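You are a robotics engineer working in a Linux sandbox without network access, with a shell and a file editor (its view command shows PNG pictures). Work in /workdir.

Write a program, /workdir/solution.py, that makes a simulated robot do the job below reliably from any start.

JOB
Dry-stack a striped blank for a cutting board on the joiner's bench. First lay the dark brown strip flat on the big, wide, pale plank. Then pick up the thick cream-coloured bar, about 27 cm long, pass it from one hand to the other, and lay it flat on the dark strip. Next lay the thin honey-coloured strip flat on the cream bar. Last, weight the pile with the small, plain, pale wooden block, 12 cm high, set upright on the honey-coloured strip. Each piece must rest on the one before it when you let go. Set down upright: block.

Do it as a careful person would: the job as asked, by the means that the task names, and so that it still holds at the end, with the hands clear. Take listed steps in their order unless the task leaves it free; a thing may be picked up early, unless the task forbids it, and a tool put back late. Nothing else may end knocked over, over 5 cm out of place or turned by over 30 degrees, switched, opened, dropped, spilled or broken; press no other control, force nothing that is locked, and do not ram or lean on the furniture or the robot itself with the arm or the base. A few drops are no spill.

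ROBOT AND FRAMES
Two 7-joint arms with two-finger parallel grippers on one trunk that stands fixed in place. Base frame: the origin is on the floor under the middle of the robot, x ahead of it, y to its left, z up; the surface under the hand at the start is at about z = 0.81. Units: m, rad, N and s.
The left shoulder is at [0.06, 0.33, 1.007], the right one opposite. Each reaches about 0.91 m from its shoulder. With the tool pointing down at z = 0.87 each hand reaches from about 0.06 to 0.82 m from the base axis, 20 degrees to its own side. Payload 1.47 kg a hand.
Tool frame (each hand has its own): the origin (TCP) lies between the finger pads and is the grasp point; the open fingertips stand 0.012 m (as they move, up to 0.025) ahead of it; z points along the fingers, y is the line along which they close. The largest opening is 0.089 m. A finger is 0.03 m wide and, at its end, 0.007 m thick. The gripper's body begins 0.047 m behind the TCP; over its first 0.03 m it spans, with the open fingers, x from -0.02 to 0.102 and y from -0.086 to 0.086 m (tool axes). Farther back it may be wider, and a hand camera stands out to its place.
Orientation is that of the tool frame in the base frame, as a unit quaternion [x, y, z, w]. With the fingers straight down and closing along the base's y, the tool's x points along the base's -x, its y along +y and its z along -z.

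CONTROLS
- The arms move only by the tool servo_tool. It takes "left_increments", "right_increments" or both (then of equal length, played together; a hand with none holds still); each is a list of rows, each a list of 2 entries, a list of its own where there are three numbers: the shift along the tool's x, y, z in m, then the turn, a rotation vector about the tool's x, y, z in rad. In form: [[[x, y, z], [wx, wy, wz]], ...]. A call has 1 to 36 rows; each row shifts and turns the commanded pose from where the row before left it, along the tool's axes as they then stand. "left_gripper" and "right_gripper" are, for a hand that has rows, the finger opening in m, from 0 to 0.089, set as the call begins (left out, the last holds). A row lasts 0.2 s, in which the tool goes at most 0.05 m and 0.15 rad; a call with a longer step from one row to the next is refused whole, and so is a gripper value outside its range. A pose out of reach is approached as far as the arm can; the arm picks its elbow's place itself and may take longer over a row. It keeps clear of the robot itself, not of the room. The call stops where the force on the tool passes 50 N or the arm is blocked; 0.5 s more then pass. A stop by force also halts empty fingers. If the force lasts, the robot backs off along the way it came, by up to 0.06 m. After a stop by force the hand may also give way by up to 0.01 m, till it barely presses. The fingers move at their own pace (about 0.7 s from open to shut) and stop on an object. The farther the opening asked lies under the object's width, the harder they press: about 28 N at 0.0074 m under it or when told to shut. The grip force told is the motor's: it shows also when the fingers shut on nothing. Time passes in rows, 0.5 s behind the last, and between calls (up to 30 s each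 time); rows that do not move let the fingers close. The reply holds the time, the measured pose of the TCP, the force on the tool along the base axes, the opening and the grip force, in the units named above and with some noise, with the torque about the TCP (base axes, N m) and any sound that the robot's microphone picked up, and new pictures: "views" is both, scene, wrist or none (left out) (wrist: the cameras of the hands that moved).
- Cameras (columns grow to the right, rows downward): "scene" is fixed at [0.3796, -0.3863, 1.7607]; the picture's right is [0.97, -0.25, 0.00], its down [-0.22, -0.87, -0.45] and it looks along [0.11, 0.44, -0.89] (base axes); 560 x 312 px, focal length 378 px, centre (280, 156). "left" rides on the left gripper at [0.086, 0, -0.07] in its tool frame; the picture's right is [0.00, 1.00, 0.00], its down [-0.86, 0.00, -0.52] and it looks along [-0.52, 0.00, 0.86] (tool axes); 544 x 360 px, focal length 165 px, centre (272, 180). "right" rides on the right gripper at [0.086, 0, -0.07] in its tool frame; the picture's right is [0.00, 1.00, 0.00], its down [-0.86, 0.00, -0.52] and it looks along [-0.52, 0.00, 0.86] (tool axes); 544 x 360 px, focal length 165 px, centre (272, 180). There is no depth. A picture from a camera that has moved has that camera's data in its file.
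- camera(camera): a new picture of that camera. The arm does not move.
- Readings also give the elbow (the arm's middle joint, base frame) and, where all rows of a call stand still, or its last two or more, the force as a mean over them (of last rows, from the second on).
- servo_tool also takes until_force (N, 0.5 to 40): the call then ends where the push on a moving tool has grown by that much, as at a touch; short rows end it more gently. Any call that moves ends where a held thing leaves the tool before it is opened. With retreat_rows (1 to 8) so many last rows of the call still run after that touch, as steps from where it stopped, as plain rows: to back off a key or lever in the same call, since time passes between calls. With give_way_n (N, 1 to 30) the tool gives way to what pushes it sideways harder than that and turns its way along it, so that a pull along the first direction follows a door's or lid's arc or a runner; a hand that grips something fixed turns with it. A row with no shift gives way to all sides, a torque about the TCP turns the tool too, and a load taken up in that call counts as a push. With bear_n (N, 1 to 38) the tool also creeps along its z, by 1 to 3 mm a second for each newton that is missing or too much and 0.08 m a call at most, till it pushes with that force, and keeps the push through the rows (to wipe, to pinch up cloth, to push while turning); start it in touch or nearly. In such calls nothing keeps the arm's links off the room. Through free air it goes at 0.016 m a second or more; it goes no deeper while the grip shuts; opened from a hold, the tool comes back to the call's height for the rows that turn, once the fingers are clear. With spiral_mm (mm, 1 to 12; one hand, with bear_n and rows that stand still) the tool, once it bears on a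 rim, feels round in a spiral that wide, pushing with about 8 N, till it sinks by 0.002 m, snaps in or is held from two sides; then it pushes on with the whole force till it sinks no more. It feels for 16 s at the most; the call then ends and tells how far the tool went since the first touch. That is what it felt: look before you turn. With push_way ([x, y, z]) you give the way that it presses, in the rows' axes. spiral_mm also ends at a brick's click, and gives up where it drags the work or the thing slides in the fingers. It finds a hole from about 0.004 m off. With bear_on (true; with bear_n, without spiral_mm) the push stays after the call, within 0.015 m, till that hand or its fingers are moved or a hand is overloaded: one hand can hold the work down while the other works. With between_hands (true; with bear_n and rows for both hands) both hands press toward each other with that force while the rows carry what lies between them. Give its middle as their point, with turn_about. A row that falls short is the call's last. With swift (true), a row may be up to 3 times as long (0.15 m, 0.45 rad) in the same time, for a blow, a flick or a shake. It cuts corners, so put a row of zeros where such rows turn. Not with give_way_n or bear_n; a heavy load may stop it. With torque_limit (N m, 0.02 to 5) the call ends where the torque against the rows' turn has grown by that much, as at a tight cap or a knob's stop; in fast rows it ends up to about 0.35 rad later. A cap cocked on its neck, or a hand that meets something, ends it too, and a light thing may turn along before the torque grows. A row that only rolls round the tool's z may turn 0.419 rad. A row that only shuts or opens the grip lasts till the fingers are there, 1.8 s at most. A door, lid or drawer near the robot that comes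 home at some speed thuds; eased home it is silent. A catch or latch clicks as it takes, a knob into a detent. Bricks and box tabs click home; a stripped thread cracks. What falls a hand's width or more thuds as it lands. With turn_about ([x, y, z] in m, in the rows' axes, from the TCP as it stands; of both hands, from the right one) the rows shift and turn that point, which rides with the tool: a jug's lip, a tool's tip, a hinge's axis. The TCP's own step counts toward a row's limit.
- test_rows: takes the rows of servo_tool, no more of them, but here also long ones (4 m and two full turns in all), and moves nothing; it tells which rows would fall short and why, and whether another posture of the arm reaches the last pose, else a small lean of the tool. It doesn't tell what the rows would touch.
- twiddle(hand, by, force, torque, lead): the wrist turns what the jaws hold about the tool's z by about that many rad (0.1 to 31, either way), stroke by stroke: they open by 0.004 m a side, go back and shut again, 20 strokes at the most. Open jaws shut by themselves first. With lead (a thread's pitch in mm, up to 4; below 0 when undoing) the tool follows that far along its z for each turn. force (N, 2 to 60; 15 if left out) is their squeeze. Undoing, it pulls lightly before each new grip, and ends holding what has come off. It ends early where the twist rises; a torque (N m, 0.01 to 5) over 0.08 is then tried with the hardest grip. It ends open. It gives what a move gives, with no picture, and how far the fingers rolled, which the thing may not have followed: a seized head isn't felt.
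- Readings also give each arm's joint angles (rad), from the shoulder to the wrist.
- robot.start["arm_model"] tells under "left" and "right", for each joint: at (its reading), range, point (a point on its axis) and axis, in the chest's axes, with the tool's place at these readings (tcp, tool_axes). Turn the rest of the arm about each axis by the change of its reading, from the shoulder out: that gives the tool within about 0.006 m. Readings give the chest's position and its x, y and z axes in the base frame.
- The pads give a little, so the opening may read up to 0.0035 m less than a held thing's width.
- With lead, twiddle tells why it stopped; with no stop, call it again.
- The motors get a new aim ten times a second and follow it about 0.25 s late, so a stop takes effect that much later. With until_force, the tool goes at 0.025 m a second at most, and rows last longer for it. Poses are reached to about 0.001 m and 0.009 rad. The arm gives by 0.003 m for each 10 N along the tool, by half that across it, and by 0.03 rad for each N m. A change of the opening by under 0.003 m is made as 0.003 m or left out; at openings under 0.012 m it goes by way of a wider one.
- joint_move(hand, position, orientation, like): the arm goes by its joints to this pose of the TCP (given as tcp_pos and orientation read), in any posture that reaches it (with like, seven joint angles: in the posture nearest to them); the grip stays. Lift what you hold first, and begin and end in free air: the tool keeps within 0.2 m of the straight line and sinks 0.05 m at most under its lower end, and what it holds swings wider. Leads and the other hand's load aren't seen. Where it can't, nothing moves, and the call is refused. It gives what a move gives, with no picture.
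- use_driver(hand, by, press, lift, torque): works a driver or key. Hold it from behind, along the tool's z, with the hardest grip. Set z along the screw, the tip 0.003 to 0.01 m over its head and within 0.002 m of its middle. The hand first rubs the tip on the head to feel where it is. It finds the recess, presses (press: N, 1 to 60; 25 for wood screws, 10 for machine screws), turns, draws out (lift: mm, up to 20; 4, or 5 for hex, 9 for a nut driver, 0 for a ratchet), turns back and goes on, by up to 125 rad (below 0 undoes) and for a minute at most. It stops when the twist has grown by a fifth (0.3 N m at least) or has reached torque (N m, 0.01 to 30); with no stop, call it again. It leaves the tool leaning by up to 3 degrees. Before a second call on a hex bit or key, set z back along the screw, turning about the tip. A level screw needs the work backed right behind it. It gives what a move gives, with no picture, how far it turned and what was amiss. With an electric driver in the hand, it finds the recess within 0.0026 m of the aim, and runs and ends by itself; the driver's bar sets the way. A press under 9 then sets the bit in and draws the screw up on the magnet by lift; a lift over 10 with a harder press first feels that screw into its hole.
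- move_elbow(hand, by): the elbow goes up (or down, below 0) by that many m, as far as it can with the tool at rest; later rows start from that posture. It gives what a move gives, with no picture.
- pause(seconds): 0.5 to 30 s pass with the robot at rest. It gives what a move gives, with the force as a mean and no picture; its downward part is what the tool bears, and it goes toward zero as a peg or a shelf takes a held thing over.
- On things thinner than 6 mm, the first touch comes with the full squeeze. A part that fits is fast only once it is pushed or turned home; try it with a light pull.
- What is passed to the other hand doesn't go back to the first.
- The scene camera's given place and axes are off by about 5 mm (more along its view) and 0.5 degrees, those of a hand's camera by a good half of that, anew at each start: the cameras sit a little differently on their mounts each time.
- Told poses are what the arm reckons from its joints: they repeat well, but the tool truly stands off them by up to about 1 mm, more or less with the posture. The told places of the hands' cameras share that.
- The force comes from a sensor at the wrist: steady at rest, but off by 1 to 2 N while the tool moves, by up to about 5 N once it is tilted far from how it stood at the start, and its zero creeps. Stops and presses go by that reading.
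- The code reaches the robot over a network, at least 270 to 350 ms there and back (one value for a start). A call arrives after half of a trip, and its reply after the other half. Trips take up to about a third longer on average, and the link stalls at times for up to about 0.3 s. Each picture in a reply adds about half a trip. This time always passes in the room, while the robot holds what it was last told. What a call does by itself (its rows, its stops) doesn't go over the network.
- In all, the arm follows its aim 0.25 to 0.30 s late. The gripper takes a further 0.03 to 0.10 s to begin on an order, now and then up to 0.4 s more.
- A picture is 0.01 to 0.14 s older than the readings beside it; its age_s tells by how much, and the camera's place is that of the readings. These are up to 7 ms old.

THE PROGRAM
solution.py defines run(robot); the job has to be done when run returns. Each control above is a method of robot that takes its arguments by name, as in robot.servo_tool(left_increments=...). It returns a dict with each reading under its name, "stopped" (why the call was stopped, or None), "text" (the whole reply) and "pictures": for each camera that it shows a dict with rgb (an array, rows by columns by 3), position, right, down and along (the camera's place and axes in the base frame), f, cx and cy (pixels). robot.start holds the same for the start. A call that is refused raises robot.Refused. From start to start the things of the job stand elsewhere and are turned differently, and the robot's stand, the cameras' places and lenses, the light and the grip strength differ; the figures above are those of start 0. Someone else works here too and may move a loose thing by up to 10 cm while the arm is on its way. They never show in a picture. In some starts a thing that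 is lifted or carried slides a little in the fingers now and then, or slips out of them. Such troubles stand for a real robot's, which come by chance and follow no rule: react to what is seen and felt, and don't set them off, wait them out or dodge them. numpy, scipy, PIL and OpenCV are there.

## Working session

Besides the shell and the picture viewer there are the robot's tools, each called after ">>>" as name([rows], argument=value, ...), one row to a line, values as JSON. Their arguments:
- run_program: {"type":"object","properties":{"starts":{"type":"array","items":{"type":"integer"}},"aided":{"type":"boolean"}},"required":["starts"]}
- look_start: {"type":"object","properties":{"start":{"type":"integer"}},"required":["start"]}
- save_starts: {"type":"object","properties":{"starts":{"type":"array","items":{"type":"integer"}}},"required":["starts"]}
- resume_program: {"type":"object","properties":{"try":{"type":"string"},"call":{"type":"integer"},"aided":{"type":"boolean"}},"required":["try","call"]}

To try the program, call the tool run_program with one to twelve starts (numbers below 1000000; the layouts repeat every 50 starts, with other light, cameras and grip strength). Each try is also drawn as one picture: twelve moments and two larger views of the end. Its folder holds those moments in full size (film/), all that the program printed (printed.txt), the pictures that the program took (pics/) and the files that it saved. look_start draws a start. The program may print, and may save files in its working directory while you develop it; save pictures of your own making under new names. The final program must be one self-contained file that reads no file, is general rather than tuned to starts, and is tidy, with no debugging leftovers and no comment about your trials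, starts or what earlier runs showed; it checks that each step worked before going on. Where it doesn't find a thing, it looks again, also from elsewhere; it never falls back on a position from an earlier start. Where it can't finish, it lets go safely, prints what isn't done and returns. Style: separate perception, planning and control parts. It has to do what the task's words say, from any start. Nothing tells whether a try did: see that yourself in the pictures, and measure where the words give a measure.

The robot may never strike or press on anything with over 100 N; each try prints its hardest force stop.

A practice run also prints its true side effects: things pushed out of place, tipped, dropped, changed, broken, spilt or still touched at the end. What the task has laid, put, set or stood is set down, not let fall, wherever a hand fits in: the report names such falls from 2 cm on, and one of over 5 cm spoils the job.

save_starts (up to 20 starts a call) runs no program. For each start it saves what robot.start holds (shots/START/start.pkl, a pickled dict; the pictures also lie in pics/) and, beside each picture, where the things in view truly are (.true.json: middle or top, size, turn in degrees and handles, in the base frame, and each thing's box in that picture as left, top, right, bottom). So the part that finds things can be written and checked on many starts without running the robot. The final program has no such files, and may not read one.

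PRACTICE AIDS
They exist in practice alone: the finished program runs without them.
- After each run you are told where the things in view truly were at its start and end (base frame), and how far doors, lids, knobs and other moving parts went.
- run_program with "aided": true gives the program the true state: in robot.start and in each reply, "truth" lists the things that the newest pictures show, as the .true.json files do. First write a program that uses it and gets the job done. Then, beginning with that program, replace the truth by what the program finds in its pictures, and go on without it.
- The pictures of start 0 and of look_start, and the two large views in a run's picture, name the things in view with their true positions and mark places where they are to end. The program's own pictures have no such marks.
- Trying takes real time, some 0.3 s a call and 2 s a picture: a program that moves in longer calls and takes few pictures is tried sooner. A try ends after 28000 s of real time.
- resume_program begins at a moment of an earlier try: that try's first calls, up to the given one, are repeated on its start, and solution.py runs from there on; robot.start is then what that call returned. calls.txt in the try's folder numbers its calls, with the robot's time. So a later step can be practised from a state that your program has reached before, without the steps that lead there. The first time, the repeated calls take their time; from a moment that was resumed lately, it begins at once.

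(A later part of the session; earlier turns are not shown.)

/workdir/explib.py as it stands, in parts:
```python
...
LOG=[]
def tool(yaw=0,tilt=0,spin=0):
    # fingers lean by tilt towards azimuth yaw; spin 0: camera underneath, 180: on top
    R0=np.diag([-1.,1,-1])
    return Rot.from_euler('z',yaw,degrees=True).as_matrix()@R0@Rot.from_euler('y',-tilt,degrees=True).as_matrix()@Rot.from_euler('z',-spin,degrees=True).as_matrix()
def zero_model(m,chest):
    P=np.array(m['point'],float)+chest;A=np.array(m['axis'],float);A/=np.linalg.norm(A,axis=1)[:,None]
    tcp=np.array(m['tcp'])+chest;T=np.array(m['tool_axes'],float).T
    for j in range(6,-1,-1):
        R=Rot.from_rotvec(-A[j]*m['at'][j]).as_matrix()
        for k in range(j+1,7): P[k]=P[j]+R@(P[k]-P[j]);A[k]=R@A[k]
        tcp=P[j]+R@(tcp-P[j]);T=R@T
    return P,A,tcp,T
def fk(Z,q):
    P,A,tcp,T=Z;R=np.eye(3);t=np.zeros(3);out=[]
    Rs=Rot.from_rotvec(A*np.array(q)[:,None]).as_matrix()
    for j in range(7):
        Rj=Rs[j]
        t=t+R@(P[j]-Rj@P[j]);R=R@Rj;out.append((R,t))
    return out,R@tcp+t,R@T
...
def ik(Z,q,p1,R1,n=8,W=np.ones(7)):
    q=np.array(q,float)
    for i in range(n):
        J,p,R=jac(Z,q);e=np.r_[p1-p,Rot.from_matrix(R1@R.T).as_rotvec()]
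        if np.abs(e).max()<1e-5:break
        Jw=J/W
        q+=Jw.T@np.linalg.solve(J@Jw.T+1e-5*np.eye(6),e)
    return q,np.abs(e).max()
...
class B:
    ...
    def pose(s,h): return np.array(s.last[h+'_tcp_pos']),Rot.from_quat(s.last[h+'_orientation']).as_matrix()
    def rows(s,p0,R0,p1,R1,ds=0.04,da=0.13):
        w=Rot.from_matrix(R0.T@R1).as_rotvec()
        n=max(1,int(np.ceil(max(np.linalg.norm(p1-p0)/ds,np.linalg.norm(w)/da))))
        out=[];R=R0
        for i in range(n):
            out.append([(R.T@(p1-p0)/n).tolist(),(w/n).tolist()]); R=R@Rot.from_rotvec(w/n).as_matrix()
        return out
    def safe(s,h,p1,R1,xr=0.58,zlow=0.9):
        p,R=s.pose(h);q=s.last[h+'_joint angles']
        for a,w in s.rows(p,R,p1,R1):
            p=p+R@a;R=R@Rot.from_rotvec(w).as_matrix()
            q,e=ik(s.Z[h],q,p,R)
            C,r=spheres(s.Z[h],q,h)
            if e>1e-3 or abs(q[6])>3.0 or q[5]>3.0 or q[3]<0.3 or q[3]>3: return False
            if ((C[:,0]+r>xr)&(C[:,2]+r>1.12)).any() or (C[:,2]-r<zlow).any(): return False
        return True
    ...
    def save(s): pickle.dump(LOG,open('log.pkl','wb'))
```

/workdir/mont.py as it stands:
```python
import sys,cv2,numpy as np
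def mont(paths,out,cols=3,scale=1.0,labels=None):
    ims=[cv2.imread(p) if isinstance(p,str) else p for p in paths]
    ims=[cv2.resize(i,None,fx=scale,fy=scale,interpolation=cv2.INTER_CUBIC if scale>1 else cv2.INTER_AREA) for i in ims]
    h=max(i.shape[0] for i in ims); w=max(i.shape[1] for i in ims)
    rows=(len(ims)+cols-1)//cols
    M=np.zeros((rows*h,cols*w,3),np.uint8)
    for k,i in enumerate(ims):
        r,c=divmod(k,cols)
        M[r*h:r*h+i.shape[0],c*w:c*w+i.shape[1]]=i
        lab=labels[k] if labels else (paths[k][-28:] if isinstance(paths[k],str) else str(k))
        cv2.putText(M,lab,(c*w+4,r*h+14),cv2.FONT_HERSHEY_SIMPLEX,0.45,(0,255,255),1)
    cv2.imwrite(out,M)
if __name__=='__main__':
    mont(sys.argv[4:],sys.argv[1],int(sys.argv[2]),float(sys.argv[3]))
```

View /workdir/v/a.png

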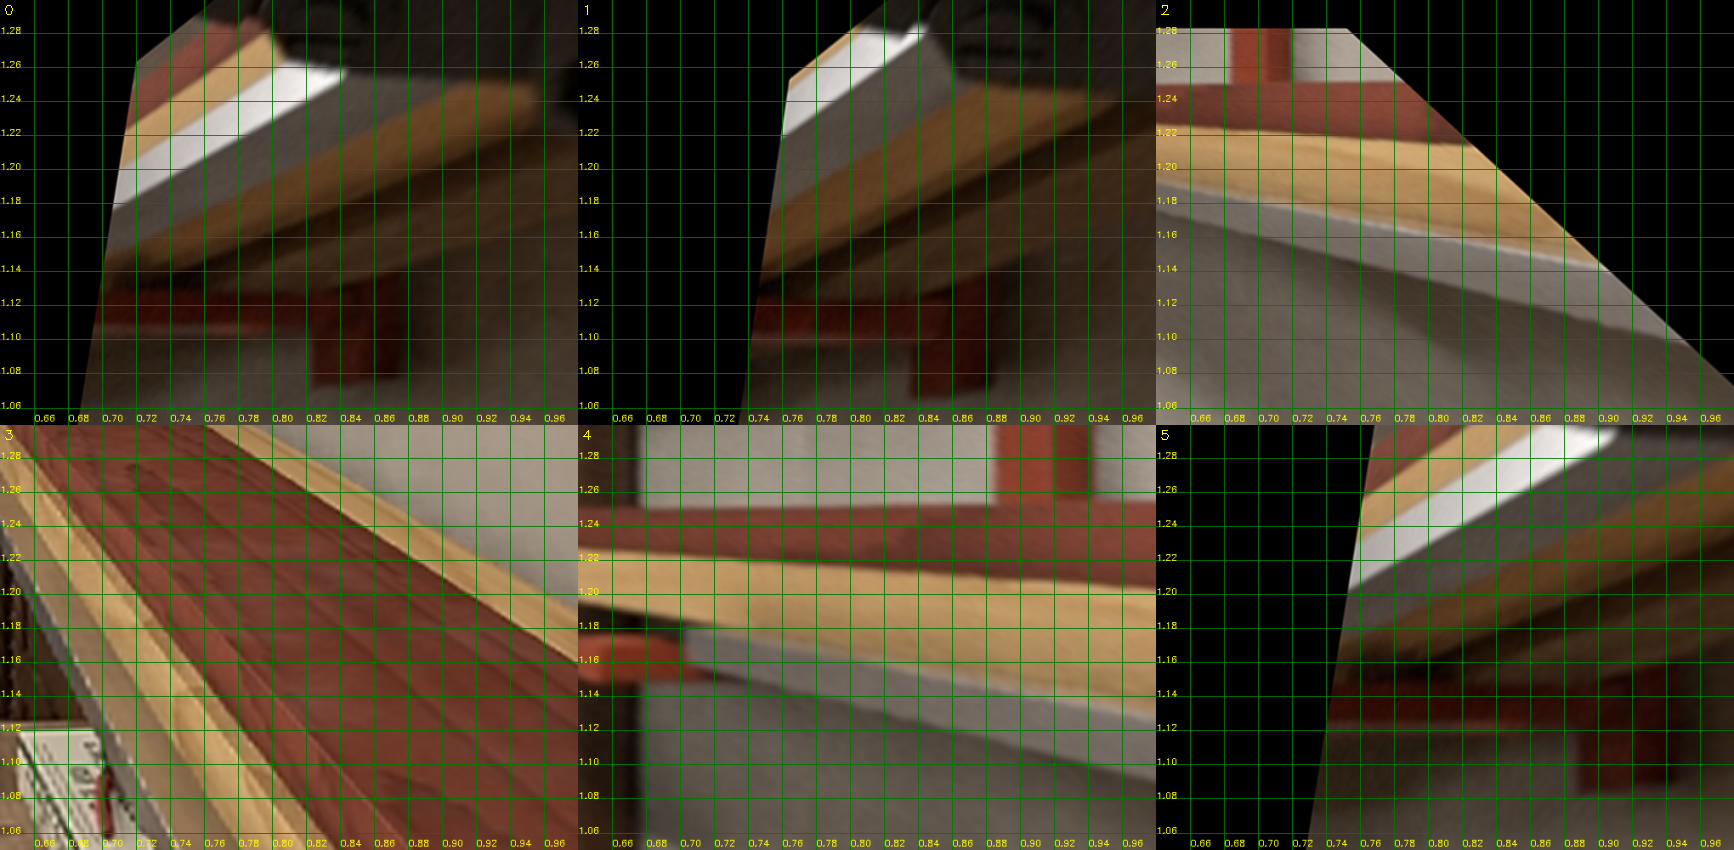

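```bash
cd /workdir; cat explib.py > solution.py; cat >> solution.py <<'E'
def both(b,robot,pl,Rl,pr,Rr,tag,**kw):
    A={}
    n=1
    for h,p,R in (('left',pl,Rl),('right',pr,Rr)):
        assert b.safe(h,np.array(p),R,0.585),(tag,h)
        n=max(n,len(b.rows(*b.pose(h),np.array(p),R)))
    for h,p,R in (('left',pl,Rl),('right',pr,Rr)):
        p0,R0=b.pose(h);w=Rot.from_matrix(R0.T@R).as_rotvec();rows=[];Rk=R0
        for i in range(n):
            rows.append([(Rk.T@(np.array(p)-p0)/n).tolist(),(w/n).tolist()]);Rk=Rk@Rot.from_rotvec(w/n).as_matrix()
        A[h+'_increments']=rows
    b.last=r=robot.servo_tool(**A,**kw);LOG.append((tag,r))
    if r['stopped']: print(tag,r['stopped'])
def run(robot):
    b=B(robot)
    m=np.array([1,-1,1])
    for l,r in (([0.40,0.30,1.10],[0.40,-0.29,1.10]),([0.47,0.30,1.09],[0.47,-0.29,1.09]),([0.46,0.22,1.07],[0.46,-0.21,1.07])):
        both(b,robot,l,tool(),r,tool(),'a',views='wrist')
    both(b,robot,[0.45,0.22,1.04],tool(0,20,90),[0.45,-0.21,1.04],tool(0,20,-90),'m')
    for l,r in (([0.52,0.22,1.03],[0.52,-0.19,1.03]),([0.57,0.21,1.0],[0.57,-0.18,1.0]),([0.56,0.15,1.0],[0.56,-0.12,1.0])):
        both(b,robot,l,tool(0,55,180),r,tool(0,55,180),'b',views='wrist')
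    b.save()
E
cat > fake0.py <<'E'
import pickle,numpy as np
from explib import *
import solution
class F:
    def __init__(s,n):
        s.start=pickle.load(open(f'shots/{n}/start.pkl','rb'));s.st=dict(s.start)
        s.Z={h:zero_model(s.start['arm_model'][h],np.array(s.start['chest position'])) for h in ('left','right')}
    def servo_tool(s,**k):
        st=dict(s.st)
        for h in ('left','right'):
            q=st[h+'_joint angles'];_,p,R=fk(s.Z[h],q)
            for a,w in k.get(h+'_increments',[]):
                p=p+R@a;R=R@Rot.from_rotvec(w).as_matrix();q,e=ik(s.Z[h],q,p,R)
            st[h+'_joint angles']=q;st[h+'_tcp_pos']=p;st[h+'_orientation']=Rot.from_matrix(R).as_quat()
        s.st=st;return st
for n in range(0,40,3):
    f=F(n);solution.run(f);print(np.round(f.st['left_joint angles'],2),np.round(f.st['right_joint angles'],2))
E
python3 fake0.py | tail -4; rm -f log.pkl
```

```text
Traceback (most recent call last):
  File "/workdir/fake0.py", line 17, in <module>
    f=F(n);solution.run(f);print(np.round(f.st['left_joint angles'],2),np.round(f.st['right_joint angles'],2))
           ~~~~~~~~~~~~^^^
  File "/workdir/solution.py", line 97, in run
    both(b,robot,l,tool(0,55,180),r,tool(0,55,180),'b',views='wrist')
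    ~~~~^^^^^^^^^^^^^^^^^^^^^^^^^^^^^^^^^^^^^^^^^^^^^^^^^^^^^^^^^^^^^
  File "/workdir/solution.py", line 81, in both
    assert b.safe(h,np.array(p),R,0.585),(tag,h)
           ~~~~~~^^^^^^^^^^^^^^^^^^^^^^^
AssertionError: ('b', 'left')
```

```bash
cd /workdir; sed -i 's/C\[:,2\]+r>1.12/C[:,2]+r>1.14/' explib.py solution.py; sed -i 's/\[0.52,0.22,1.03\],\[0.52,-0.19,1.03\]/[0.51,0.22,1.04],[0.51,-0.19,1.04]/' solution.py; python3 fake0.py | tail -4; rm -f log.pkl
```

```text
[-0.9  -0.48  1.21  2.55 -0.37 -0.15  0.88] [-0.93 -0.51  1.28  2.49 -0.5  -0.1   1.06]
[-0.89 -0.48  1.25  2.57 -0.13 -0.16  0.68] [-0.88 -0.36  1.17  2.37 -1.27  0.02  1.7 ]
[-0.89 -0.48  1.27  2.57 -0.03 -0.15  0.6 ] [-1.25 -0.81  1.31  2.18 -1.77 -0.46  2.44]
[-0.89 -0.48  1.28  2.57  0.01 -0.16  0.56] [-0.93 -0.52  1.31  2.51 -0.27 -0.11  0.86]Traceback (most recent call last):
  File "/workdir/fake0.py", line 17, in <module>
    f=F(n);solution.run(f);print(np.round(f.st['left_joint angles'],2),np.round(f.st['right_joint angles'],2))
           ~~~~~~~~~~~~^^^
  File "/workdir/solution.py", line 94, in run
    both(b,robot,l,tool(),r,tool(),'a',views='wrist')
    ~~~~^^^^^^^^^^^^^^^^^^^^^^^^^^^^^^^^^^^^^^^^^^^^^
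  File "/workdir/solution.py", line 81, in both
    assert b.safe(h,np.array(p),R,0.585),(tag,h)
           ~~~~~~^^^^^^^^^^^^^^^^^^^^^^^
AssertionError: ('a', 'left')
```

```bash
cd /workdir; python3 - <<'E'
s=open('solution.py').read()
i=s.index('def run(robot)')
s=s[:i]+'''def run(robot):
    b=B(robot)
    for l,r in (([0.40,0.27,1.10],[0.40,-0.27,1.10]),([0.47,0.26,1.09],[0.47,-0.26,1.09]),([0.45,0.19,1.07],[0.45,-0.19,1.07])):
        both(b,robot,l,tool(0,0,15),r,tool(0,0,-15),'a',views='wrist')
    both(b,robot,[0.45,0.22,1.04],tool(-12,20,105),[0.45,-0.21,1.04],tool(12,20,-105),'m')
    for l,r in (([0.50,0.20,1.04],[0.50,-0.20,1.04]),([0.55,0.19,1.0],[0.55,-0.19,1.0]),([0.54,0.13,1.0],[0.54,-0.13,1.0])):
        both(b,robot,l,tool(-15,45,180),r,tool(15,45,180),'b',views='wrist')
    b.save()
'''
open('solution.py','w').write(s)
E
python3 fake0.py | tail -5; rm -f log.pkl
```

```text
[-0.52 -0.32  1.01  2.5   0.7   0.08 -0.36] [ 0.47 -0.2  -0.15  2.49 -0.77  0.09  0.79]
[-0.23 -0.25  0.65  2.54  0.1   0.03  0.11] [ 0.26 -0.2   0.07  2.5  -0.62  0.06  0.67]
[-0.22 -0.25  0.64  2.54  0.08  0.03  0.13] [ 0.25 -0.2   0.07  2.51 -0.61  0.06  0.67]
[-0.3  -0.27  0.75  2.53  0.27  0.03 -0.02] [ 0.07 -0.21  0.28  2.52 -0.41  0.04  0.51]
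[ 0.02 -0.22  0.34  2.53 -0.35  0.04  0.47] [-0.05 -0.22  0.42  2.53 -0.25  0.03  0.38]
```

>>> run_program(starts=[0,2,5,7,10,15,21,25,27,28,30,38], aided=true)

```text
start 0: the program ran to its end; ended at 17 s after 7 calls; force stops 0; side effects: none; picture: runs/005_start0/film.png
truly, at the start (base frame, m): walnut strip middle [0.531, -0.16, 0.817], turned 0.0 degrees; maple plank middle [0.481, 0.246, 0.82], turned 90.0 degrees; maple offcut middle [0.551, -0.251, 0.821], turned -7.0 degrees; oak strip middle [0.701, -0.012, 0.817], turned -132.0 degrees; beech block middle [0.661, 0.156, 0.87], turned 155.0 degrees; joiner mallet middle [0.575, -0.376, 0.875], turned -90.0 degrees
truly, at the end (base frame, m): walnut strip middle [0.531, -0.16, 0.817], turned 0.0 degrees; maple plank middle [0.481, 0.246, 0.82], turned 90.0 degrees; maple offcut middle [0.551, -0.251, 0.821], turned -7.0 degrees; oak strip middle [0.701, -0.012, 0.817], turned -132.0 degrees; beech block middle [0.661, 0.156, 0.87], turned 155.0 degrees; joiner mallet middle [0.575, -0.376, 0.875], turned -90.0 degrees; ear muffs middle [0.751, 0.32, 0.878], turned -75.0 degrees; pliers middle [0.864, -0.252, 0.878], turned -82.0 degrees; bench holdfast middle [0.577, -0.45, 0.879], turned -90.0 degrees; long pine plank middle [0.82, 0.25, 1.202], turned -90.0 degrees; screw carton middle [0.871, -0.27, 0.84], turned -94.0 degrees; wooden tool tote middle [0.89, 0.28, 0.895], turned -90.0 degrees; dowel jig middle [0.711, 0.515, 0.875], turned -85.0 degrees

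start 2: the program ran to its end; ended at 17 s after 7 calls; force stops 0; side effects: none; picture: runs/005_start2/film.png
truly, at the start (base frame, m): walnut strip middle [0.427, -0.21, 0.817], turned 0.0 degrees; maple plank middle [0.424, 0.224, 0.82], turned 89.0 degrees; maple offcut middle [0.427, -0.31, 0.821], turned 0.0 degrees; oak strip middle [0.637, -0.16, 0.817], turned -90.0 degrees; beech block middle [0.659, 0.023, 0.87], turned -76.0 degrees; joiner mallet middle [0.471, -0.426, 0.875], turned -90.0 degrees; long pine plank middle [0.72, 0.2, 1.202], turned -90.0 degrees; bench holdfast middle [0.473, -0.5, 0.879], turned -90.0 degrees; ear muffs middle [0.647, 0.27, 0.878], turned -75.0 degrees; pliers middle [0.76, -0.302, 0.878], turned -82.0 degrees; long padauk plank middle [0.68, 0.4, 1.235], turned -90.0 degrees
truly, at the end (base frame, m): walnut strip middle [0.427, -0.21, 0.817], turned 0.0 degrees; maple plank middle [0.424, 0.224, 0.82], turned 89.0 degrees; maple offcut middle [0.427, -0.31, 0.821], turned 0.0 degrees; oak strip middle [0.637, -0.16, 0.817], turned -90.0 degrees; beech block middle [0.659, 0.023, 0.87], turned -76.0 degrees; ear muffs middle [0.647, 0.27, 0.878], turned -75.0 degrees; long pine plank middle [0.72, 0.2, 1.202], turned -90.0 degrees; pliers middle [0.76, -0.302, 0.878], turned -82.0 degrees; wooden tool tote middle [0.79, 0.23, 0.895], turned -90.0 degrees; joiner mallet middle [0.471, -0.426, 0.875], turned -90.0 degrees; screw carton middle [0.767, -0.32, 0.84], turned -94.0 degrees; dowel jig middle [0.607, 0.465, 0.875], turned -85.0 degrees; long padauk plank middle [0.68, 0.4, 1.235], turned -90.0 degrees; bench holdfast middle [0.473, -0.5, 0.879], turned -90.0 degrees

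start 5: the program ran to its end; ended at 16 s after 7 calls; force stops 0; side effects: none; picture: runs/005_start5/film.png
truly, at the start (base frame, m): walnut strip middle [0.48, -0.057, 0.817], turned 0.0 degrees; maple plank middle [0.447, 0.364, 0.82], turned 86.0 degrees; maple offcut middle [0.48, -0.157, 0.821], turned 0.0 degrees; oak strip middle [0.69, -0.007, 0.817], turned -90.0 degrees; beech block middle [0.768, 0.051, 0.87], turned 25.0 degrees; joiner mallet middle [0.525, -0.273, 0.875], turned -90.0 degrees; bench holdfast middle [0.526, -0.347, 0.879], turned -90.0 degrees
truly, at the end (base frame, m): walnut strip middle [0.48, -0.057, 0.817], turned 0.0 degrees; maple plank middle [0.447, 0.364, 0.82], turned 86.0 degrees; maple offcut middle [0.48, -0.157, 0.821], turned 0.0 degrees; oak strip middle [0.69, -0.007, 0.817], turned -90.0 degrees; beech block middle [0.768, 0.051, 0.87], turned 25.0 degrees; joiner mallet middle [0.525, -0.273, 0.875], turned -90.0 degrees; bench holdfast middle [0.526, -0.347, 0.879], turned -90.0 degrees; pliers middle [0.813, -0.149, 0.878], turned -82.0 degrees; screw carton middle [0.82, -0.167, 0.84], turned -94.0 degrees; ear muffs middle [0.7, 0.423, 0.878], turned -75.0 degrees; long pine plank middle [0.82, 0.3, 1.202], turned -90.0 degrees; wooden tool tote middle [0.89, 0.33, 0.895], turned -90.0 degrees

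start 7: the program ran to its end; ended at 15 s after 7 calls; force stops 0; side effects: none; picture: runs/005_start7/film.png
truly, at the start (base frame, m): walnut strip middle [0.396, -0.16, 0.817], turned 0.0 degrees; maple plank middle [0.376, 0.22, 0.82], turned -91.0 degrees; maple offcut middle [0.491, -0.278, 0.821], turned -6.0 degrees; oak strip middle [0.688, 0.04, 0.817], turned 122.0 degrees; beech block middle [0.557, 0.107, 0.87], turned -26.0 degrees; joiner mallet middle [0.441, -0.376, 0.875], turned -90.0 degrees; ear muffs middle [0.616, 0.32, 0.878], turned -75.0 degrees; pliers middle [0.729, -0.252, 0.878], turned -82.0 degrees; bench holdfast middle [0.442, -0.45, 0.879], turned -90.0 degrees; screw carton middle [0.736, -0.27, 0.84], turned -94.0 degrees; long pine plank middle [0.77, 0.25, 1.202], turned -90.0 degrees; dowel jig middle [0.576, 0.515, 0.875], turned -85.0 degrees; long padauk plank middle [0.73, 0.45, 1.235], turned -90.0 degrees
truly, at the end (base frame, m): walnut strip middle [0.396, -0.16, 0.817], turned 0.0 degrees; maple plank middle [0.376, 0.22, 0.82], turned -91.0 degrees; maple offcut middle [0.491, -0.278, 0.821], turned -6.0 degrees; oak strip middle [0.688, 0.04, 0.817], turned 122.0 degrees; beech block middle [0.557, 0.107, 0.87], turned -26.0 degrees; pliers middle [0.729, -0.252, 0.878], turned -82.0 degrees; ear muffs middle [0.616, 0.32, 0.878], turned -75.0 degrees; joiner mallet middle [0.441, -0.376, 0.875], turned -90.0 degrees; screw carton middle [0.736, -0.27, 0.84], turned -94.0 degrees; long pine plank middle [0.77, 0.25, 1.202], turned -90.0 degrees; wooden tool tote middle [0.84, 0.28, 0.895], turned -90.0 degrees; bench holdfast middle [0.442, -0.45, 0.879], turned -90.0 degrees;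 dowel jig middle [0.576, 0.515, 0.875], turned -85.0 degrees; long padauk plank middle [0.73, 0.45, 1.235], turned -90.0 degrees

start 10: the program ran to its end; ended at 15 s after 7 calls; force stops 0; side effects: none; picture: runs/005_start10/film.png
truly, at the start (base frame, m): walnut strip middle [0.391, -0.16, 0.817], turned 0.0 degrees; maple plank middle [0.371, 0.22, 0.82], turned -91.0 degrees; maple offcut middle [0.391, -0.26, 0.821], turned 0.0 degrees; oak strip middle [0.644, -0.053, 0.817], turned -19.0 degrees; beech block middle [0.737, 0.105, 0.87], turned -179.0 degrees; joiner mallet middle [0.435, -0.376, 0.875], turned -90.0 degrees; bench holdfast middle [0.437, -0.45, 0.879], turned -90.0 degrees; ear muffs middle [0.611, 0.32, 0.878], turned -75.0 degrees; pliers middle [0.724, -0.252, 0.878], turned -82.0 degrees; long pine plank middle [0.77, 0.25, 1.202], turned -90.0 degrees; screw carton middle [0.731, -0.27, 0.84], turned -94.0 degrees; dowel jig middle [0.571, 0.515, 0.875], turned -85.0 degrees; long padauk plank middle [0.73, 0.45, 1.235], turned -90.0 degrees
truly, at the end (base frame, m): walnut strip middle [0.391, -0.16, 0.817], turned 0.0 degrees; maple plank middle [0.371, 0.22, 0.82], turned -91.0 degrees; maple offcut middle [0.391, -0.26, 0.821], turned 0.0 degrees; oak strip middle [0.644, -0.053, 0.817], turned -19.0 degrees; beech block middle [0.737, 0.105, 0.87], turned -179.0 degrees; pliers middle [0.724, -0.252, 0.878], turned -82.0 degrees; ear muffs middle [0.611, 0.32, 0.878], turned -75.0 degrees; joiner mallet middle [0.435, -0.376, 0.875], turned -90.0 degrees; screw carton middle [0.731, -0.27, 0.84], turned -94.0 degrees; long pine plank middle [0.77, 0.25, 1.202], turned -90.0 degrees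; wooden tool tote middle [0.84, 0.28, 0.895], turned -90.0 degrees; bench holdfast middle [0.437, -0.45, 0.879], turned -90.0 degrees; dowel jig middle [0.571, 0.515, 0.875], turned -85.0 degrees; long padauk plank middle [0.73, 0.45, 1.235], turned -90.0 degrees

start 15: the program ran to its end; ended at 16 s after 7 calls; force stops 0; side effects: none; picture: runs/005_start15/film.png
truly, at the start (base frame, m): walnut strip middle [0.482, -0.11, 0.817], turned 0.0 degrees; maple plank middle [0.462, 0.27, 0.82], turned -91.0 degrees; maple offcut middle [0.482, -0.21, 0.821], turned 0.0 degrees; oak strip middle [0.692, -0.06, 0.817], turned -90.0 degrees; beech block middle [0.627, 0.219, 0.87], turned -58.0 degrees; joiner mallet middle [0.527, -0.326, 0.875], turned -90.0 degrees; bench holdfast middle [0.528, -0.4, 0.879], turned -90.0 degrees; long pine plank middle [0.77, 0.3, 1.202], turned -90.0 degrees
truly, at the end (base frame, m): walnut strip middle [0.482, -0.11, 0.817], turned 0.0 degrees; maple plank middle [0.462, 0.27, 0.82], turned -91.0 degrees; maple offcut middle [0.482, -0.21, 0.821], turned 0.0 degrees; oak strip middle [0.692, -0.06, 0.817], turned -90.0 degrees; beech block middle [0.627, 0.219, 0.87], turned -58.0 degrees; joiner mallet middle [0.527, -0.326, 0.875], turned -90.0 degrees; pliers middle [0.815, -0.202, 0.878], turned -82.0 degrees; bench holdfast middle [0.528, -0.4, 0.879], turned -90.0 degrees; ear muffs middle [0.702, 0.37, 0.878], turned -75.0 degrees; screw carton middle [0.822, -0.22, 0.84], turned -94.0 degrees; long pine plank middle [0.77, 0.3, 1.202], turned -90.0 degrees; wooden tool tote middle [0.84, 0.33, 0.895], turned -90.0 degrees

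start 21: the program ran to its end; ended at 16 s after 7 calls; force stops 0; side effects: none; picture: runs/005_start21/film.png
truly, at the start (base frame, m): walnut strip middle [0.529, -0.16, 0.817], turned 0.0 degrees; maple plank middle [0.509, 0.22, 0.82], turned -91.0 degrees; maple offcut middle [0.529, -0.26, 0.821], turned 0.0 degrees; oak strip middle [0.776, -0.066, 0.817], turned -15.0 degrees; beech block middle [0.731, 0.097, 0.87], turned 130.0 degrees; joiner mallet middle [0.573, -0.376, 0.875], turned -90.0 degrees; bench holdfast middle [0.575, -0.45, 0.879], turned -90.0 degrees
truly, at the end (base frame, m): walnut strip middle [0.529, -0.16, 0.817], turned 0.0 degrees; maple plank middle [0.509, 0.22, 0.82], turned -91.0 degrees; maple offcut middle [0.529, -0.26, 0.821], turned 0.0 degrees; oak strip middle [0.776, -0.066, 0.817], turned -15.0 degrees; beech block middle [0.731, 0.097, 0.87], turned 130.0 degrees; joiner mallet middle [0.573, -0.376, 0.875], turned -90.0 degrees; ear muffs middle [0.749, 0.32, 0.878], turned -75.0 degrees; pliers middle [0.862, -0.252, 0.878], turned -82.0 degrees; bench holdfast middle [0.575, -0.45, 0.879], turned -90.0 degrees; long pine plank middle [0.82, 0.25, 1.202], turned -90.0 degrees; screw carton middle [0.869, -0.27, 0.84], turned -94.0 degrees; wooden tool tote middle [0.89, 0.28, 0.895], turned -90.0 degrees; dowel jig middle [0.709, 0.515, 0.875], turned -85.0 degrees

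start 25: the program ran to its end; ended at 16 s after 7 calls; force stops 0; side effects: none; picture: runs/005_start25/film.png
truly, at the start (base frame, m): walnut strip middle [0.439, -0.118, 0.817], turned 170.0 degrees; maple plank middle [0.386, 0.308, 0.82], turned -90.0 degrees; maple offcut middle [0.502, -0.251, 0.821], turned -7.0 degrees; oak strip middle [0.689, -0.137, 0.817], turned -92.0 degrees; beech block middle [0.78, -0.07, 0.87], turned 5.0 degrees; joiner mallet middle [0.537, -0.376, 0.875], turned -90.0 degrees; long pine plank middle [0.77, 0.25, 1.202], turned -90.0 degrees; bench holdfast middle [0.539, -0.45, 0.879], turned -90.0 degrees
truly, at the end (base frame, m): walnut strip middle [0.439, -0.118, 0.817], turned 170.0 degrees; maple plank middle [0.386, 0.308, 0.82], turned -90.0 degrees; maple offcut middle [0.502, -0.251, 0.821], turned -7.0 degrees; oak strip middle [0.689, -0.137, 0.817], turned -92.0 degrees; beech block middle [0.78, -0.07, 0.87], turned 5.0 degrees; joiner mallet middle [0.537, -0.376, 0.875], turned -90.0 degrees; ear muffs middle [0.713, 0.32, 0.878], turned -75.0 degrees; pliers middle [0.826, -0.252, 0.878], turned -82.0 degrees; long pine plank middle [0.77, 0.25, 1.202], turned -90.0 degrees; bench holdfast middle [0.539, -0.45, 0.879], turned -90.0 degrees; wooden tool tote middle [0.84, 0.28, 0.895], turned -90.0 degrees; screw carton middle [0.833, -0.27, 0.84], turned -94.0 degrees; dowel jig middle [0.673, 0.515, 0.875], turned -85.0 degrees; long padauk plank middle [0.73, 0.45, 1.235], turned -90.0 degrees

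start 27: the program ran to its end; ended at 17 s after 7 calls; force stops 0; side effects: none; picture: runs/005_start27/film.png
truly, at the start (base frame, m): walnut strip middle [0.339, -0.21, 0.817], turned 0.0 degrees; maple plank middle [0.319, 0.17, 0.82], turned -91.0 degrees; maple offcut middle [0.339, -0.31, 0.821], turned 0.0 degrees; oak strip middle [0.54, -0.08, 0.817], turned -99.0 degrees; beech block middle [0.471, 0.105, 0.87], turned -22.0 degrees; joiner mallet middle [0.383, -0.426, 0.875], turned -90.0 degrees; long pine plank middle [0.72, 0.2, 1.202], turned -90.0 degrees; bench holdfast middle [0.385, -0.5, 0.879], turned -90.0 degrees; pliers middle [0.672, -0.302, 0.878], turned -82.0 degrees; ear muffs middle [0.559, 0.27, 0.878], turned -75.0 degrees; screw carton middle [0.679, -0.32, 0.84], turned -94.0 degrees; long padauk plank middle [0.68, 0.4, 1.235], turned -90.0 degrees; wooden tool tote middle [0.79, 0.23, 0.895], turned -90.0 degrees
truly, at the end (base frame, m): walnut strip middle [0.339, -0.21, 0.817], turned 0.0 degrees; maple plank middle [0.319, 0.17, 0.82], turned -91.0 degrees; maple offcut middle [0.339, -0.31, 0.821], turned 0.0 degrees; oak strip middle [0.54, -0.08, 0.817], turned -99.0 degrees; beech block middle [0.471, 0.105, 0.87], turned -22.0 degrees; ear muffs middle [0.559, 0.27, 0.878], turned -75.0 degrees; pliers middle [0.672, -0.302, 0.878], turned -82.0 degrees; long pine plank middle [0.72, 0.2, 1.202], turned -90.0 degrees; screw carton middle [0.679, -0.32, 0.84], turned -94.0 degrees; wooden tool tote middle [0.79, 0.23, 0.895], turned -90.0 degrees; joiner mallet middle [0.383, -0.426, 0.875], turned -90.0 degrees; dowel jig middle [0.519, 0.465, 0.875], turned -85.0 degrees; long padauk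 plank middle [0.68, 0.4, 1.235], turned -90.0 degrees; bench holdfast middle [0.385, -0.5, 0.879], turned -90.0 degrees

start 28: the program ran to its end; ended at 15 s after 7 calls; force stops 0; side effects: none; picture: runs/005_start28/film.png
truly, at the start (base frame, m): walnut strip middle [0.397, -0.16, 0.817], turned 0.0 degrees; maple plank middle [0.377, 0.22, 0.82], turned -91.0 degrees; maple offcut middle [0.397, -0.26, 0.821], turned 0.0 degrees; oak strip middle [0.621, -0.018, 0.817], turned -6.0 degrees; beech block middle [0.718, 0.149, 0.87], turned 129.0 degrees; joiner mallet middle [0.441, -0.376, 0.875], turned -90.0 degrees; pliers middle [0.73, -0.252, 0.878], turned -82.0 degrees; bench holdfast middle [0.443, -0.45, 0.879], turned -90.0 degrees; screw carton middle [0.737, -0.27, 0.84], turned -94.0 degrees; ear muffs middle [0.617, 0.32, 0.878], turned -75.0 degrees; long pine plank middle [0.77, 0.25, 1.202], turned -90.0 degrees
truly, at the end (base frame, m): walnut strip middle [0.397, -0.16, 0.817], turned 0.0 degrees; maple plank middle [0.377, 0.22, 0.82], turned -91.0 degrees; maple offcut middle [0.397, -0.26, 0.821], turned 0.0 degrees; oak strip middle [0.621, -0.018, 0.817], turned -6.0 degrees; beech block middle [0.718, 0.149, 0.87], turned 129.0 degrees; pliers middle [0.73, -0.252, 0.878], turned -82.0 degrees; ear muffs middle [0.617, 0.32, 0.878], turned -75.0 degrees; joiner mallet middle [0.441, -0.376, 0.875], turned -90.0 degrees; screw carton middle [0.737, -0.27, 0.84], turned -94.0 degrees; long pine plank middle [0.77, 0.25, 1.202], turned -90.0 degrees; wooden tool tote middle [0.84, 0.28, 0.895], turned -90.0 degrees; dowel jig middle [0.577, 0.515, 0.875], turned -85.0 degrees; long padauk plank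 middle [0.73, 0.45, 1.235], turned -90.0 degrees

start 30: the program ran to its end; ended at 17 s after 7 calls; force stops 0; side effects: none; picture: runs/005_start30/film.png
truly, at the start (base frame, m): walnut strip middle [0.443, -0.21, 0.817], turned 0.0 degrees; maple plank middle [0.423, 0.17, 0.82], turned -91.0 degrees; maple offcut middle [0.443, -0.31, 0.821], turned 0.0 degrees; oak strip middle [0.653, -0.16, 0.817], turned -90.0 degrees; beech block middle [0.803, -0.077, 0.87], turned -89.0 degrees; joiner mallet middle [0.487, -0.426, 0.875], turned -90.0 degrees; long pine plank middle [0.72, 0.2, 1.202], turned -90.0 degrees; bench holdfast middle [0.489, -0.5, 0.879], turned -90.0 degrees; ear muffs middle [0.663, 0.27, 0.878], turned -75.0 degrees; pliers middle [0.776, -0.302, 0.878], turned -82.0 degrees; long padauk plank middle [0.68, 0.4, 1.235], turned -90.0 degrees
truly, at the end (base frame, m): walnut strip middle [0.443, -0.21, 0.817], turned 0.0 degrees; maple plank middle [0.423, 0.17, 0.82], turned -91.0 degrees; maple offcut middle [0.443, -0.31, 0.821], turned 0.0 degrees; oak strip middle [0.653, -0.16, 0.817], turned -90.0 degrees; beech block middle [0.803, -0.077, 0.87], turned -89.0 degrees; ear muffs middle [0.663, 0.27, 0.878], turned -75.0 degrees; long pine plank middle [0.72, 0.2, 1.202], turned -90.0 degrees; wooden tool tote middle [0.79, 0.23, 0.895], turned -90.0 degrees; pliers middle [0.776, -0.302, 0.878], turned -82.0 degrees; joiner mallet middle [0.487, -0.426, 0.875], turned -90.0 degrees; screw carton middle [0.783, -0.32, 0.84], turned -94.0 degrees; dowel jig middle [0.623, 0.465, 0.875], turned -85.0 degrees; long padauk plank middle [0.68, 0.4, 1.235], turned -90.0 degrees; bench holdfast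 middle [0.489, -0.5, 0.879], turned -90.0 degrees

start 38: the program ran to its end; ended at 17 s after 7 calls; force stops 0; side effects: none; picture: runs/005_start38/film.png
truly, at the start (base frame, m): walnut strip middle [0.515, -0.16, 0.817], turned 0.0 degrees; maple plank middle [0.505, 0.256, 0.82], turned -86.0 degrees; maple offcut middle [0.515, -0.26, 0.821], turned 0.0 degrees; oak strip middle [0.739, -0.226, 0.817], turned 92.0 degrees; beech block middle [0.84, -0.076, 0.87], turned -169.0 degrees; joiner mallet middle [0.559, -0.376, 0.875], turned -90.0 degrees; bench holdfast middle [0.561, -0.45, 0.879], turned -90.0 degrees
truly, at the end (base frame, m): walnut strip middle [0.515, -0.16, 0.817], turned 0.0 degrees; maple plank middle [0.505, 0.256, 0.82], turned -86.0 degrees; maple offcut middle [0.515, -0.26, 0.821], turned 0.0 degrees; oak strip middle [0.739, -0.226, 0.817], turned 92.0 degrees; beech block middle [0.84, -0.076, 0.87], turned -169.0 degrees; joiner mallet middle [0.559, -0.376, 0.875], turned -90.0 degrees; ear muffs middle [0.735, 0.32, 0.878], turned -75.0 degrees; pliers middle [0.848, -0.252, 0.878], turned -82.0 degrees; bench holdfast middle [0.561, -0.45, 0.879], turned -90.0 degrees; long pine plank middle [0.82, 0.25, 1.202], turned -90.0 degrees; screw carton middle [0.855, -0.27, 0.84], turned -94.0 degrees; wooden tool tote middle [0.89, 0.28, 0.895], turned -90.0 degrees; dowel jig middle [0.695, 0.515, 0.875], turned -85.0 degrees
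```

```bash
cd /workdir; python3 mont.py v/a.png 3 1 $(for s in 0 25 30 38; do ls runs/005_start$s/pics/*.png | grep -v 000_ | sed -n '6p;11p;12p'; done); ls runs/005_start0/pics/*.png | tr '\n' ' '; cat runs/005_start0/calls.txt | cut -c1-200
```

```text
runs/005_start0/pics/000_left.png runs/005_start0/pics/000_right.png runs/005_start0/pics/000_scene.png runs/005_start0/pics/001_left.png runs/005_start0/pics/001_right.png runs/005_start0/pics/002_left.png runs/005_start0/pics/002_right.png runs/005_start0/pics/003_left.png runs/005_start0/pics/003_right.png runs/005_start0/pics/006_left.png runs/005_start0/pics/006_right.png runs/005_start0/pics/008_left.png runs/005_start0/pics/008_right.png runs/005_start0/pics/009_left.png runs/005_start0/pics/009_right.png 1 1.7 s servo_tool
2 4.2 s servo_tool
3 6.6 s servo_tool
4 10.0 s servo_tool
5 13.3 s servo_tool
6 15.1 s servo_tool
7 16.8 s servo_tool
```

View /workdir/v/a.png

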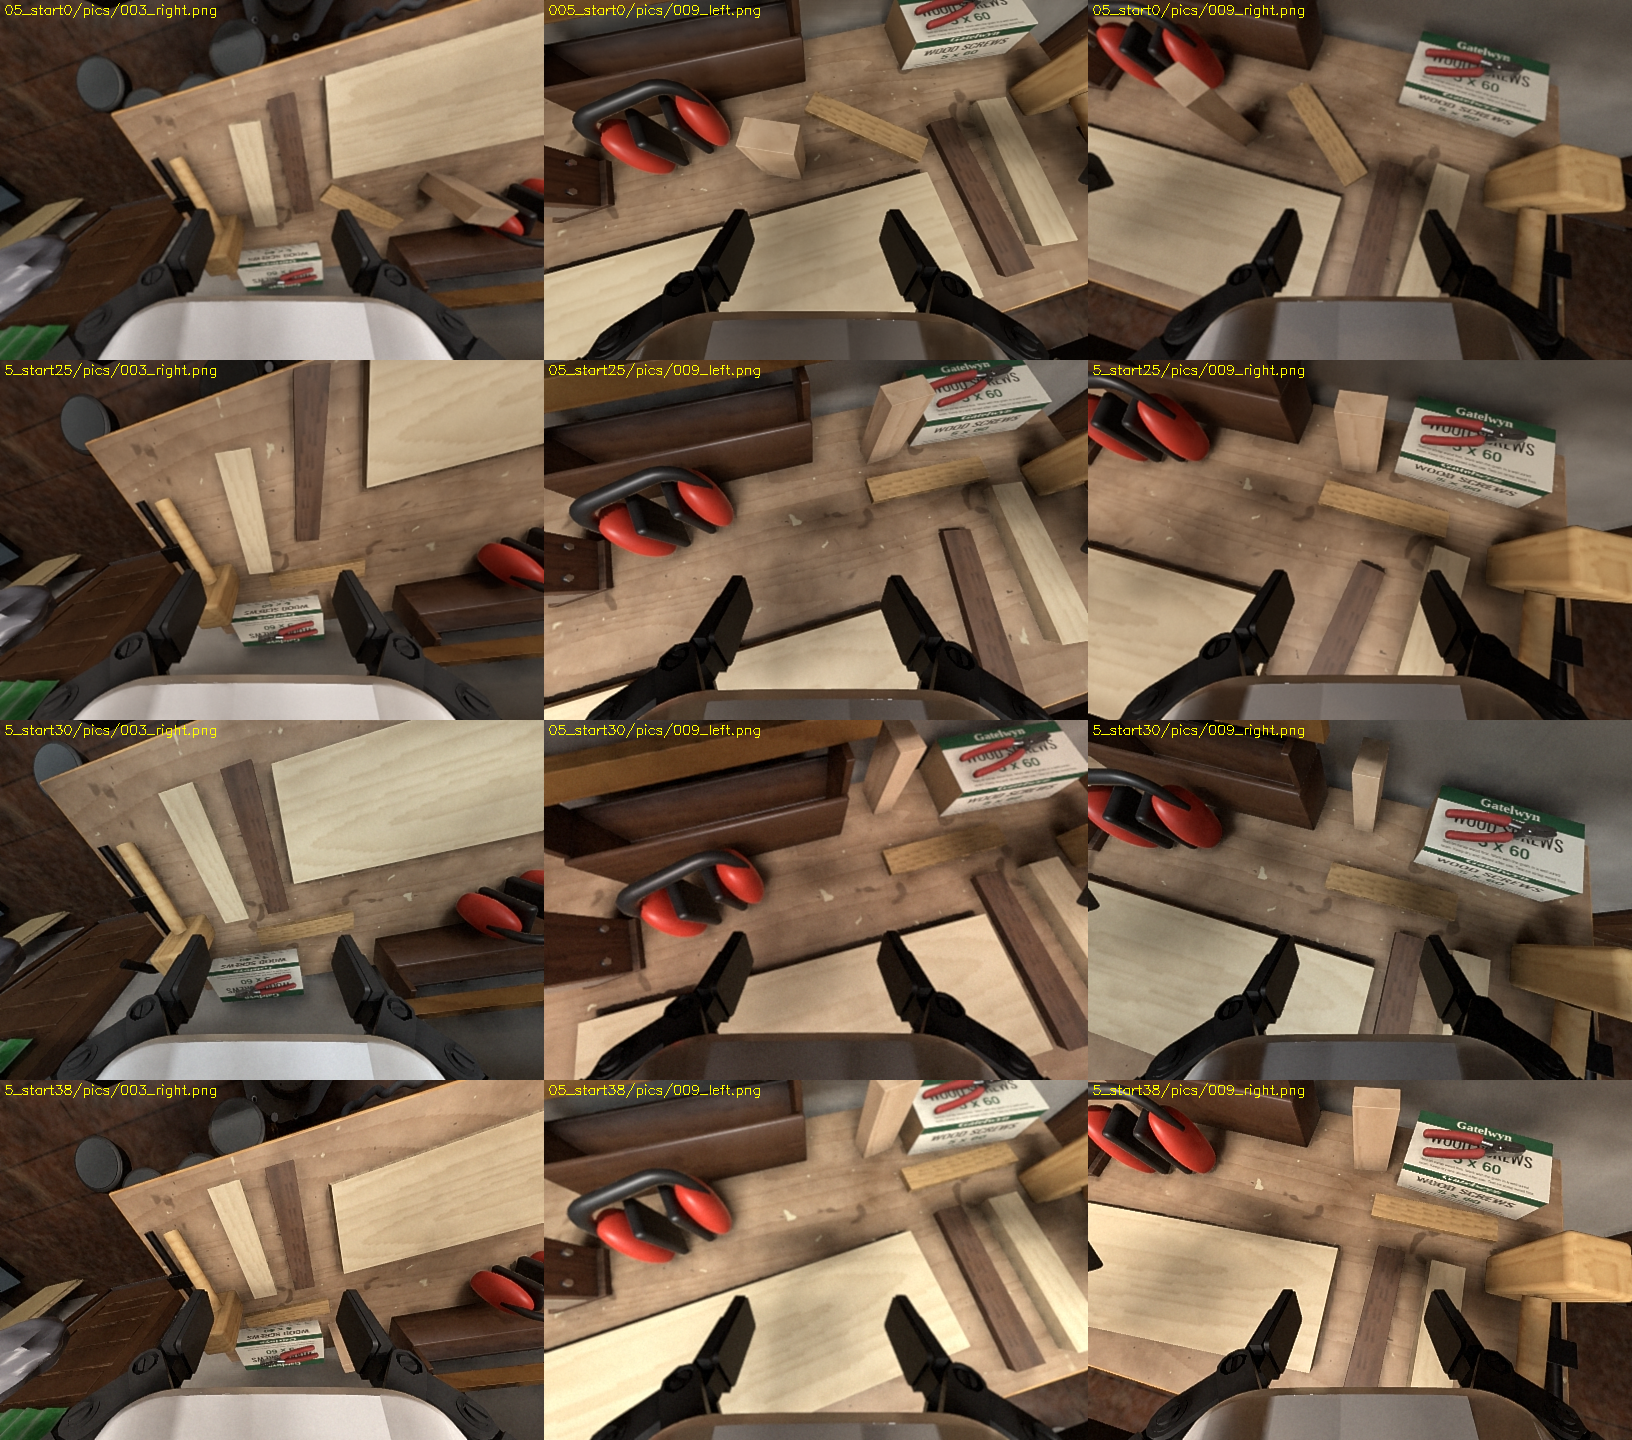

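```bash
cd /workdir; cat > col.py <<'E'
import pickle,glob,numpy as np,cv2
from scipy.spatial.transform import Rotation as Rot
np.set_printoptions(precision=2,suppress=True,linewidth=170)
def proj(p,X):
    W=X-p['position'];z=W@p['along'];return np.stack([W@p['right']/z*p['f']+p['cx']-.5,W@p['down']/z*p['f']+p['cy']-.5],-1),z
allr={}
for f in sorted(glob.glob('runs/005_*/log.pkl')):
    L=pickle.load(open(f,'rb'));th={t['name']:t for _,r in L for t in r.get('truth',[])} if isinstance(L[0][1]['truth'],list) else None
    for cam in ('left','right'):
        rows={}
        for tag,r in L:
            if cam not in r.get('pictures',{}): continue
            p=r['pictures'][cam];l=np.log(p['rgb'].astype(float)+4);F=np.dstack([l.mean(2),l[...,0]-l[...,1],l[...,1]-l[...,2]])
            o={}
            for n in ('maple plank','walnut strip','maple offcut','oak strip','beech block','joiner mallet'):
                t=th[n];g=np.mgrid[-.35:.35:9j,-.25:.25:5j].reshape(2,-1).T*t['size'][:2]
                c=np.array(t['centre']);
                X=np.c_[g,np.full(len(g),t['size'][2]/2)]@Rot.from_euler('z',t['yaw'],degrees=True).as_matrix().T+c
                if n=='joiner mallet': X=np.c_[g*[1.5,2]+[c[0]+0.1,c[1]+0.5],np.full(len(g),0.81)];n='bench'
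                uv,z=proj(p,X);ok=(z>0)&(uv[:,0]>0)&(uv[:,0]<543)&(uv[:,1]>0)&(uv[:,1]<205)
                if ok.sum()>10: o[n]=np.median(F[uv[ok,1].astype(int),uv[ok,0].astype(int)],0)
            for n in o: rows.setdefault(n,[]).append(o[n])
        ref=np.median(rows['maple plank'],0)
        print(f[9:16],cam[0],'plank',ref,'sd',np.std(rows['maple plank'],0),*[f"{n[:7]}{np.median(v,0)-ref}" for n,v in sorted(rows.items()) if n!='maple plank'])
        for n,v in rows.items(): allr.setdefault(n,[]).extend(np.array(v)-ref)
for n,v in allr.items(): print(n,len(v),np.percentile(v,[3,50,97],axis=0).T.round(3).tolist())
E
python3 col.py | tail -22
```

```text
start21 l plank [5.17 0.13 0.22] sd [0.05 0.   0.  ] beech b[-0.09  0.07  0.01] bench[-0.54  0.13  0.06] maple o[ 0.05 -0.    0.  ] oak str[-0.34  0.13  0.19] walnut [-0.81  0.2   0.05]
start21 r plank [5.06 0.1  0.21] sd [0.12 0.01 0.  ] beech b[-0.02  0.05  0.  ] bench[-0.5   0.12  0.05] maple o[ 0.13 -0.01 -0.01] oak str[-0.27  0.12  0.18] walnut [-0.71  0.18  0.03]
start25 l plank [5.13 0.1  0.19] sd [0.06 0.   0.  ] beech b[-0.18  0.08  0.02] bench[-0.5   0.12  0.05] maple o[0.01 0.   0.01] oak str[-0.33  0.13  0.2 ] walnut [-0.79  0.2   0.05]
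start25 r plank [5.14 0.12 0.21] sd [0.05 0.   0.  ] beech b[-0.15  0.07  0.01] bench[-0.54  0.12  0.05] maple o[ 0.06 -0.   -0.  ] oak str[-0.32  0.13  0.19] walnut [-0.79  0.17  0.02]
start27 l plank [5.27 0.1  0.19] sd [0.02 0.   0.  ] beech b[-0.11  0.07  0.02] bench[-0.3   0.1   0.05] maple o[0.02 0.   0.01] oak str[-0.3   0.12  0.18] walnut [-0.78  0.18  0.03]
start27 r plank [5.12 0.16 0.23] sd [0.01 0.   0.  ] beech b[-0.09  0.06  0.01] bench[-0.46  0.12  0.07] maple o[ 0.04 -0.01 -0.  ] oak str[-0.28  0.12  0.18] walnut [-0.76  0.15 -0.01]
start28 l plank [5.28 0.14 0.23] sd [0.03 0.   0.  ] beech b[-0.23  0.07  0.02] bench[-0.49  0.12  0.06] maple o[0.02 0.   0.01] oak str[-0.4   0.14  0.19] walnut [-0.82  0.2   0.06]
start28 r plank [5.3  0.11 0.21] sd [0.02 0.   0.  ] beech b[-0.25  0.08  0.03] bench[-0.58  0.12  0.06] maple o[-0.02  0.01  0.01] oak str[-0.46  0.14  0.19] walnut [-0.8   0.17  0.01]
start30 l plank [5.23 0.15 0.21] sd [0.04 0.   0.01] beech b[-1.01  0.12  0.06] bench[-0.53  0.12  0.05] maple o[0.01 0.01 0.  ] oak str[-0.35  0.13  0.19] walnut [-0.83  0.2   0.03]
start30 r plank [5.21 0.07 0.17] sd [0.02 0.   0.  ] beech b[-1.1   0.12  0.06] bench[-0.54  0.12  0.05] maple o[ 0.02  0.   -0.  ] oak str[-0.37  0.14  0.18] walnut [-0.83  0.18  0.02]
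start38 l plank [5.26 0.09 0.2 ] sd [0.02 0.   0.  ] beech b[-0.03  0.07  0.01] bench[-0.44  0.11  0.05] maple o[ 0.1 -0.  -0. ] oak str[-0.3   0.13  0.19] walnut [-0.74  0.19  0.05]
start38 r plank [5.19 0.14 0.23] sd [0.05 0.01 0.01] beech b[-0.04  0.06  0.  ] bench[-0.48  0.11  0.05] maple o[ 0.11 -0.02 -0.01] oak str[-0.27  0.12  0.19] walnut [-0.7   0.18  0.02]
start5/ l plank [5.18 0.08 0.2 ] sd [0.03 0.   0.  ] beech b[-0.18  0.07  0.02] bench[-0.48  0.11  0.04] maple o[ 0.08 -0.01 -0.01] oak str[-0.35  0.13  0.19] walnut [-0.8   0.19  0.05]
start5/ r plank [5.22 0.14 0.24] sd [0.03 0.   0.  ] beech b[-0.07  0.07  0.02] bench[-0.34  0.1   0.04] maple o[ 0.2  -0.04 -0.02] oak str[-0.22  0.12  0.18] walnut [-0.63  0.16  0.01]
start7/ l plank [5.26 0.1  0.21] sd [0.06 0.   0.  ] beech b[-0.31  0.08  0.02] bench[-0.38  0.11  0.05] maple o[-0.14  0.02  0.02] oak str[-0.49  0.14  0.21] walnut [-0.83  0.2   0.05]
start7/ r plank [5.23 0.11 0.21] sd [0.02 0.   0.  ] beech b[-0.34  0.08  0.03] bench[-0.62  0.12  0.06] maple o[-0.11  0.01  0.02] oak str[-0.66  0.16  0.23] walnut [-0.9   0.16  0.01]
maple plank 99 [[-0.1, 0.0, 0.118], [-0.008, 0.0, 0.007], [-0.008, 0.0, 0.007]]
walnut strip 121 [[-0.923, -0.803, -0.644], [0.141, 0.185, 0.207], [-0.013, 0.033, 0.062]]
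maple offcut 105 [[-0.202, 0.05, 0.198], [-0.019, -0.003, 0.025], [-0.016, 0.0, 0.026]]
oak strip 133 [[-0.698, -0.336, -0.206], [0.112, 0.13, 0.159], [0.168, 0.189, 0.227]]
bench 147 [[-0.744, -0.508, -0.295], [0.098, 0.117, 0.134], [0.033, 0.053, 0.075]]
beech block 81 [[-1.121, -0.132, -0.008], [0.053, 0.069, 0.127], [-0.002, 0.017, 0.066]]
```

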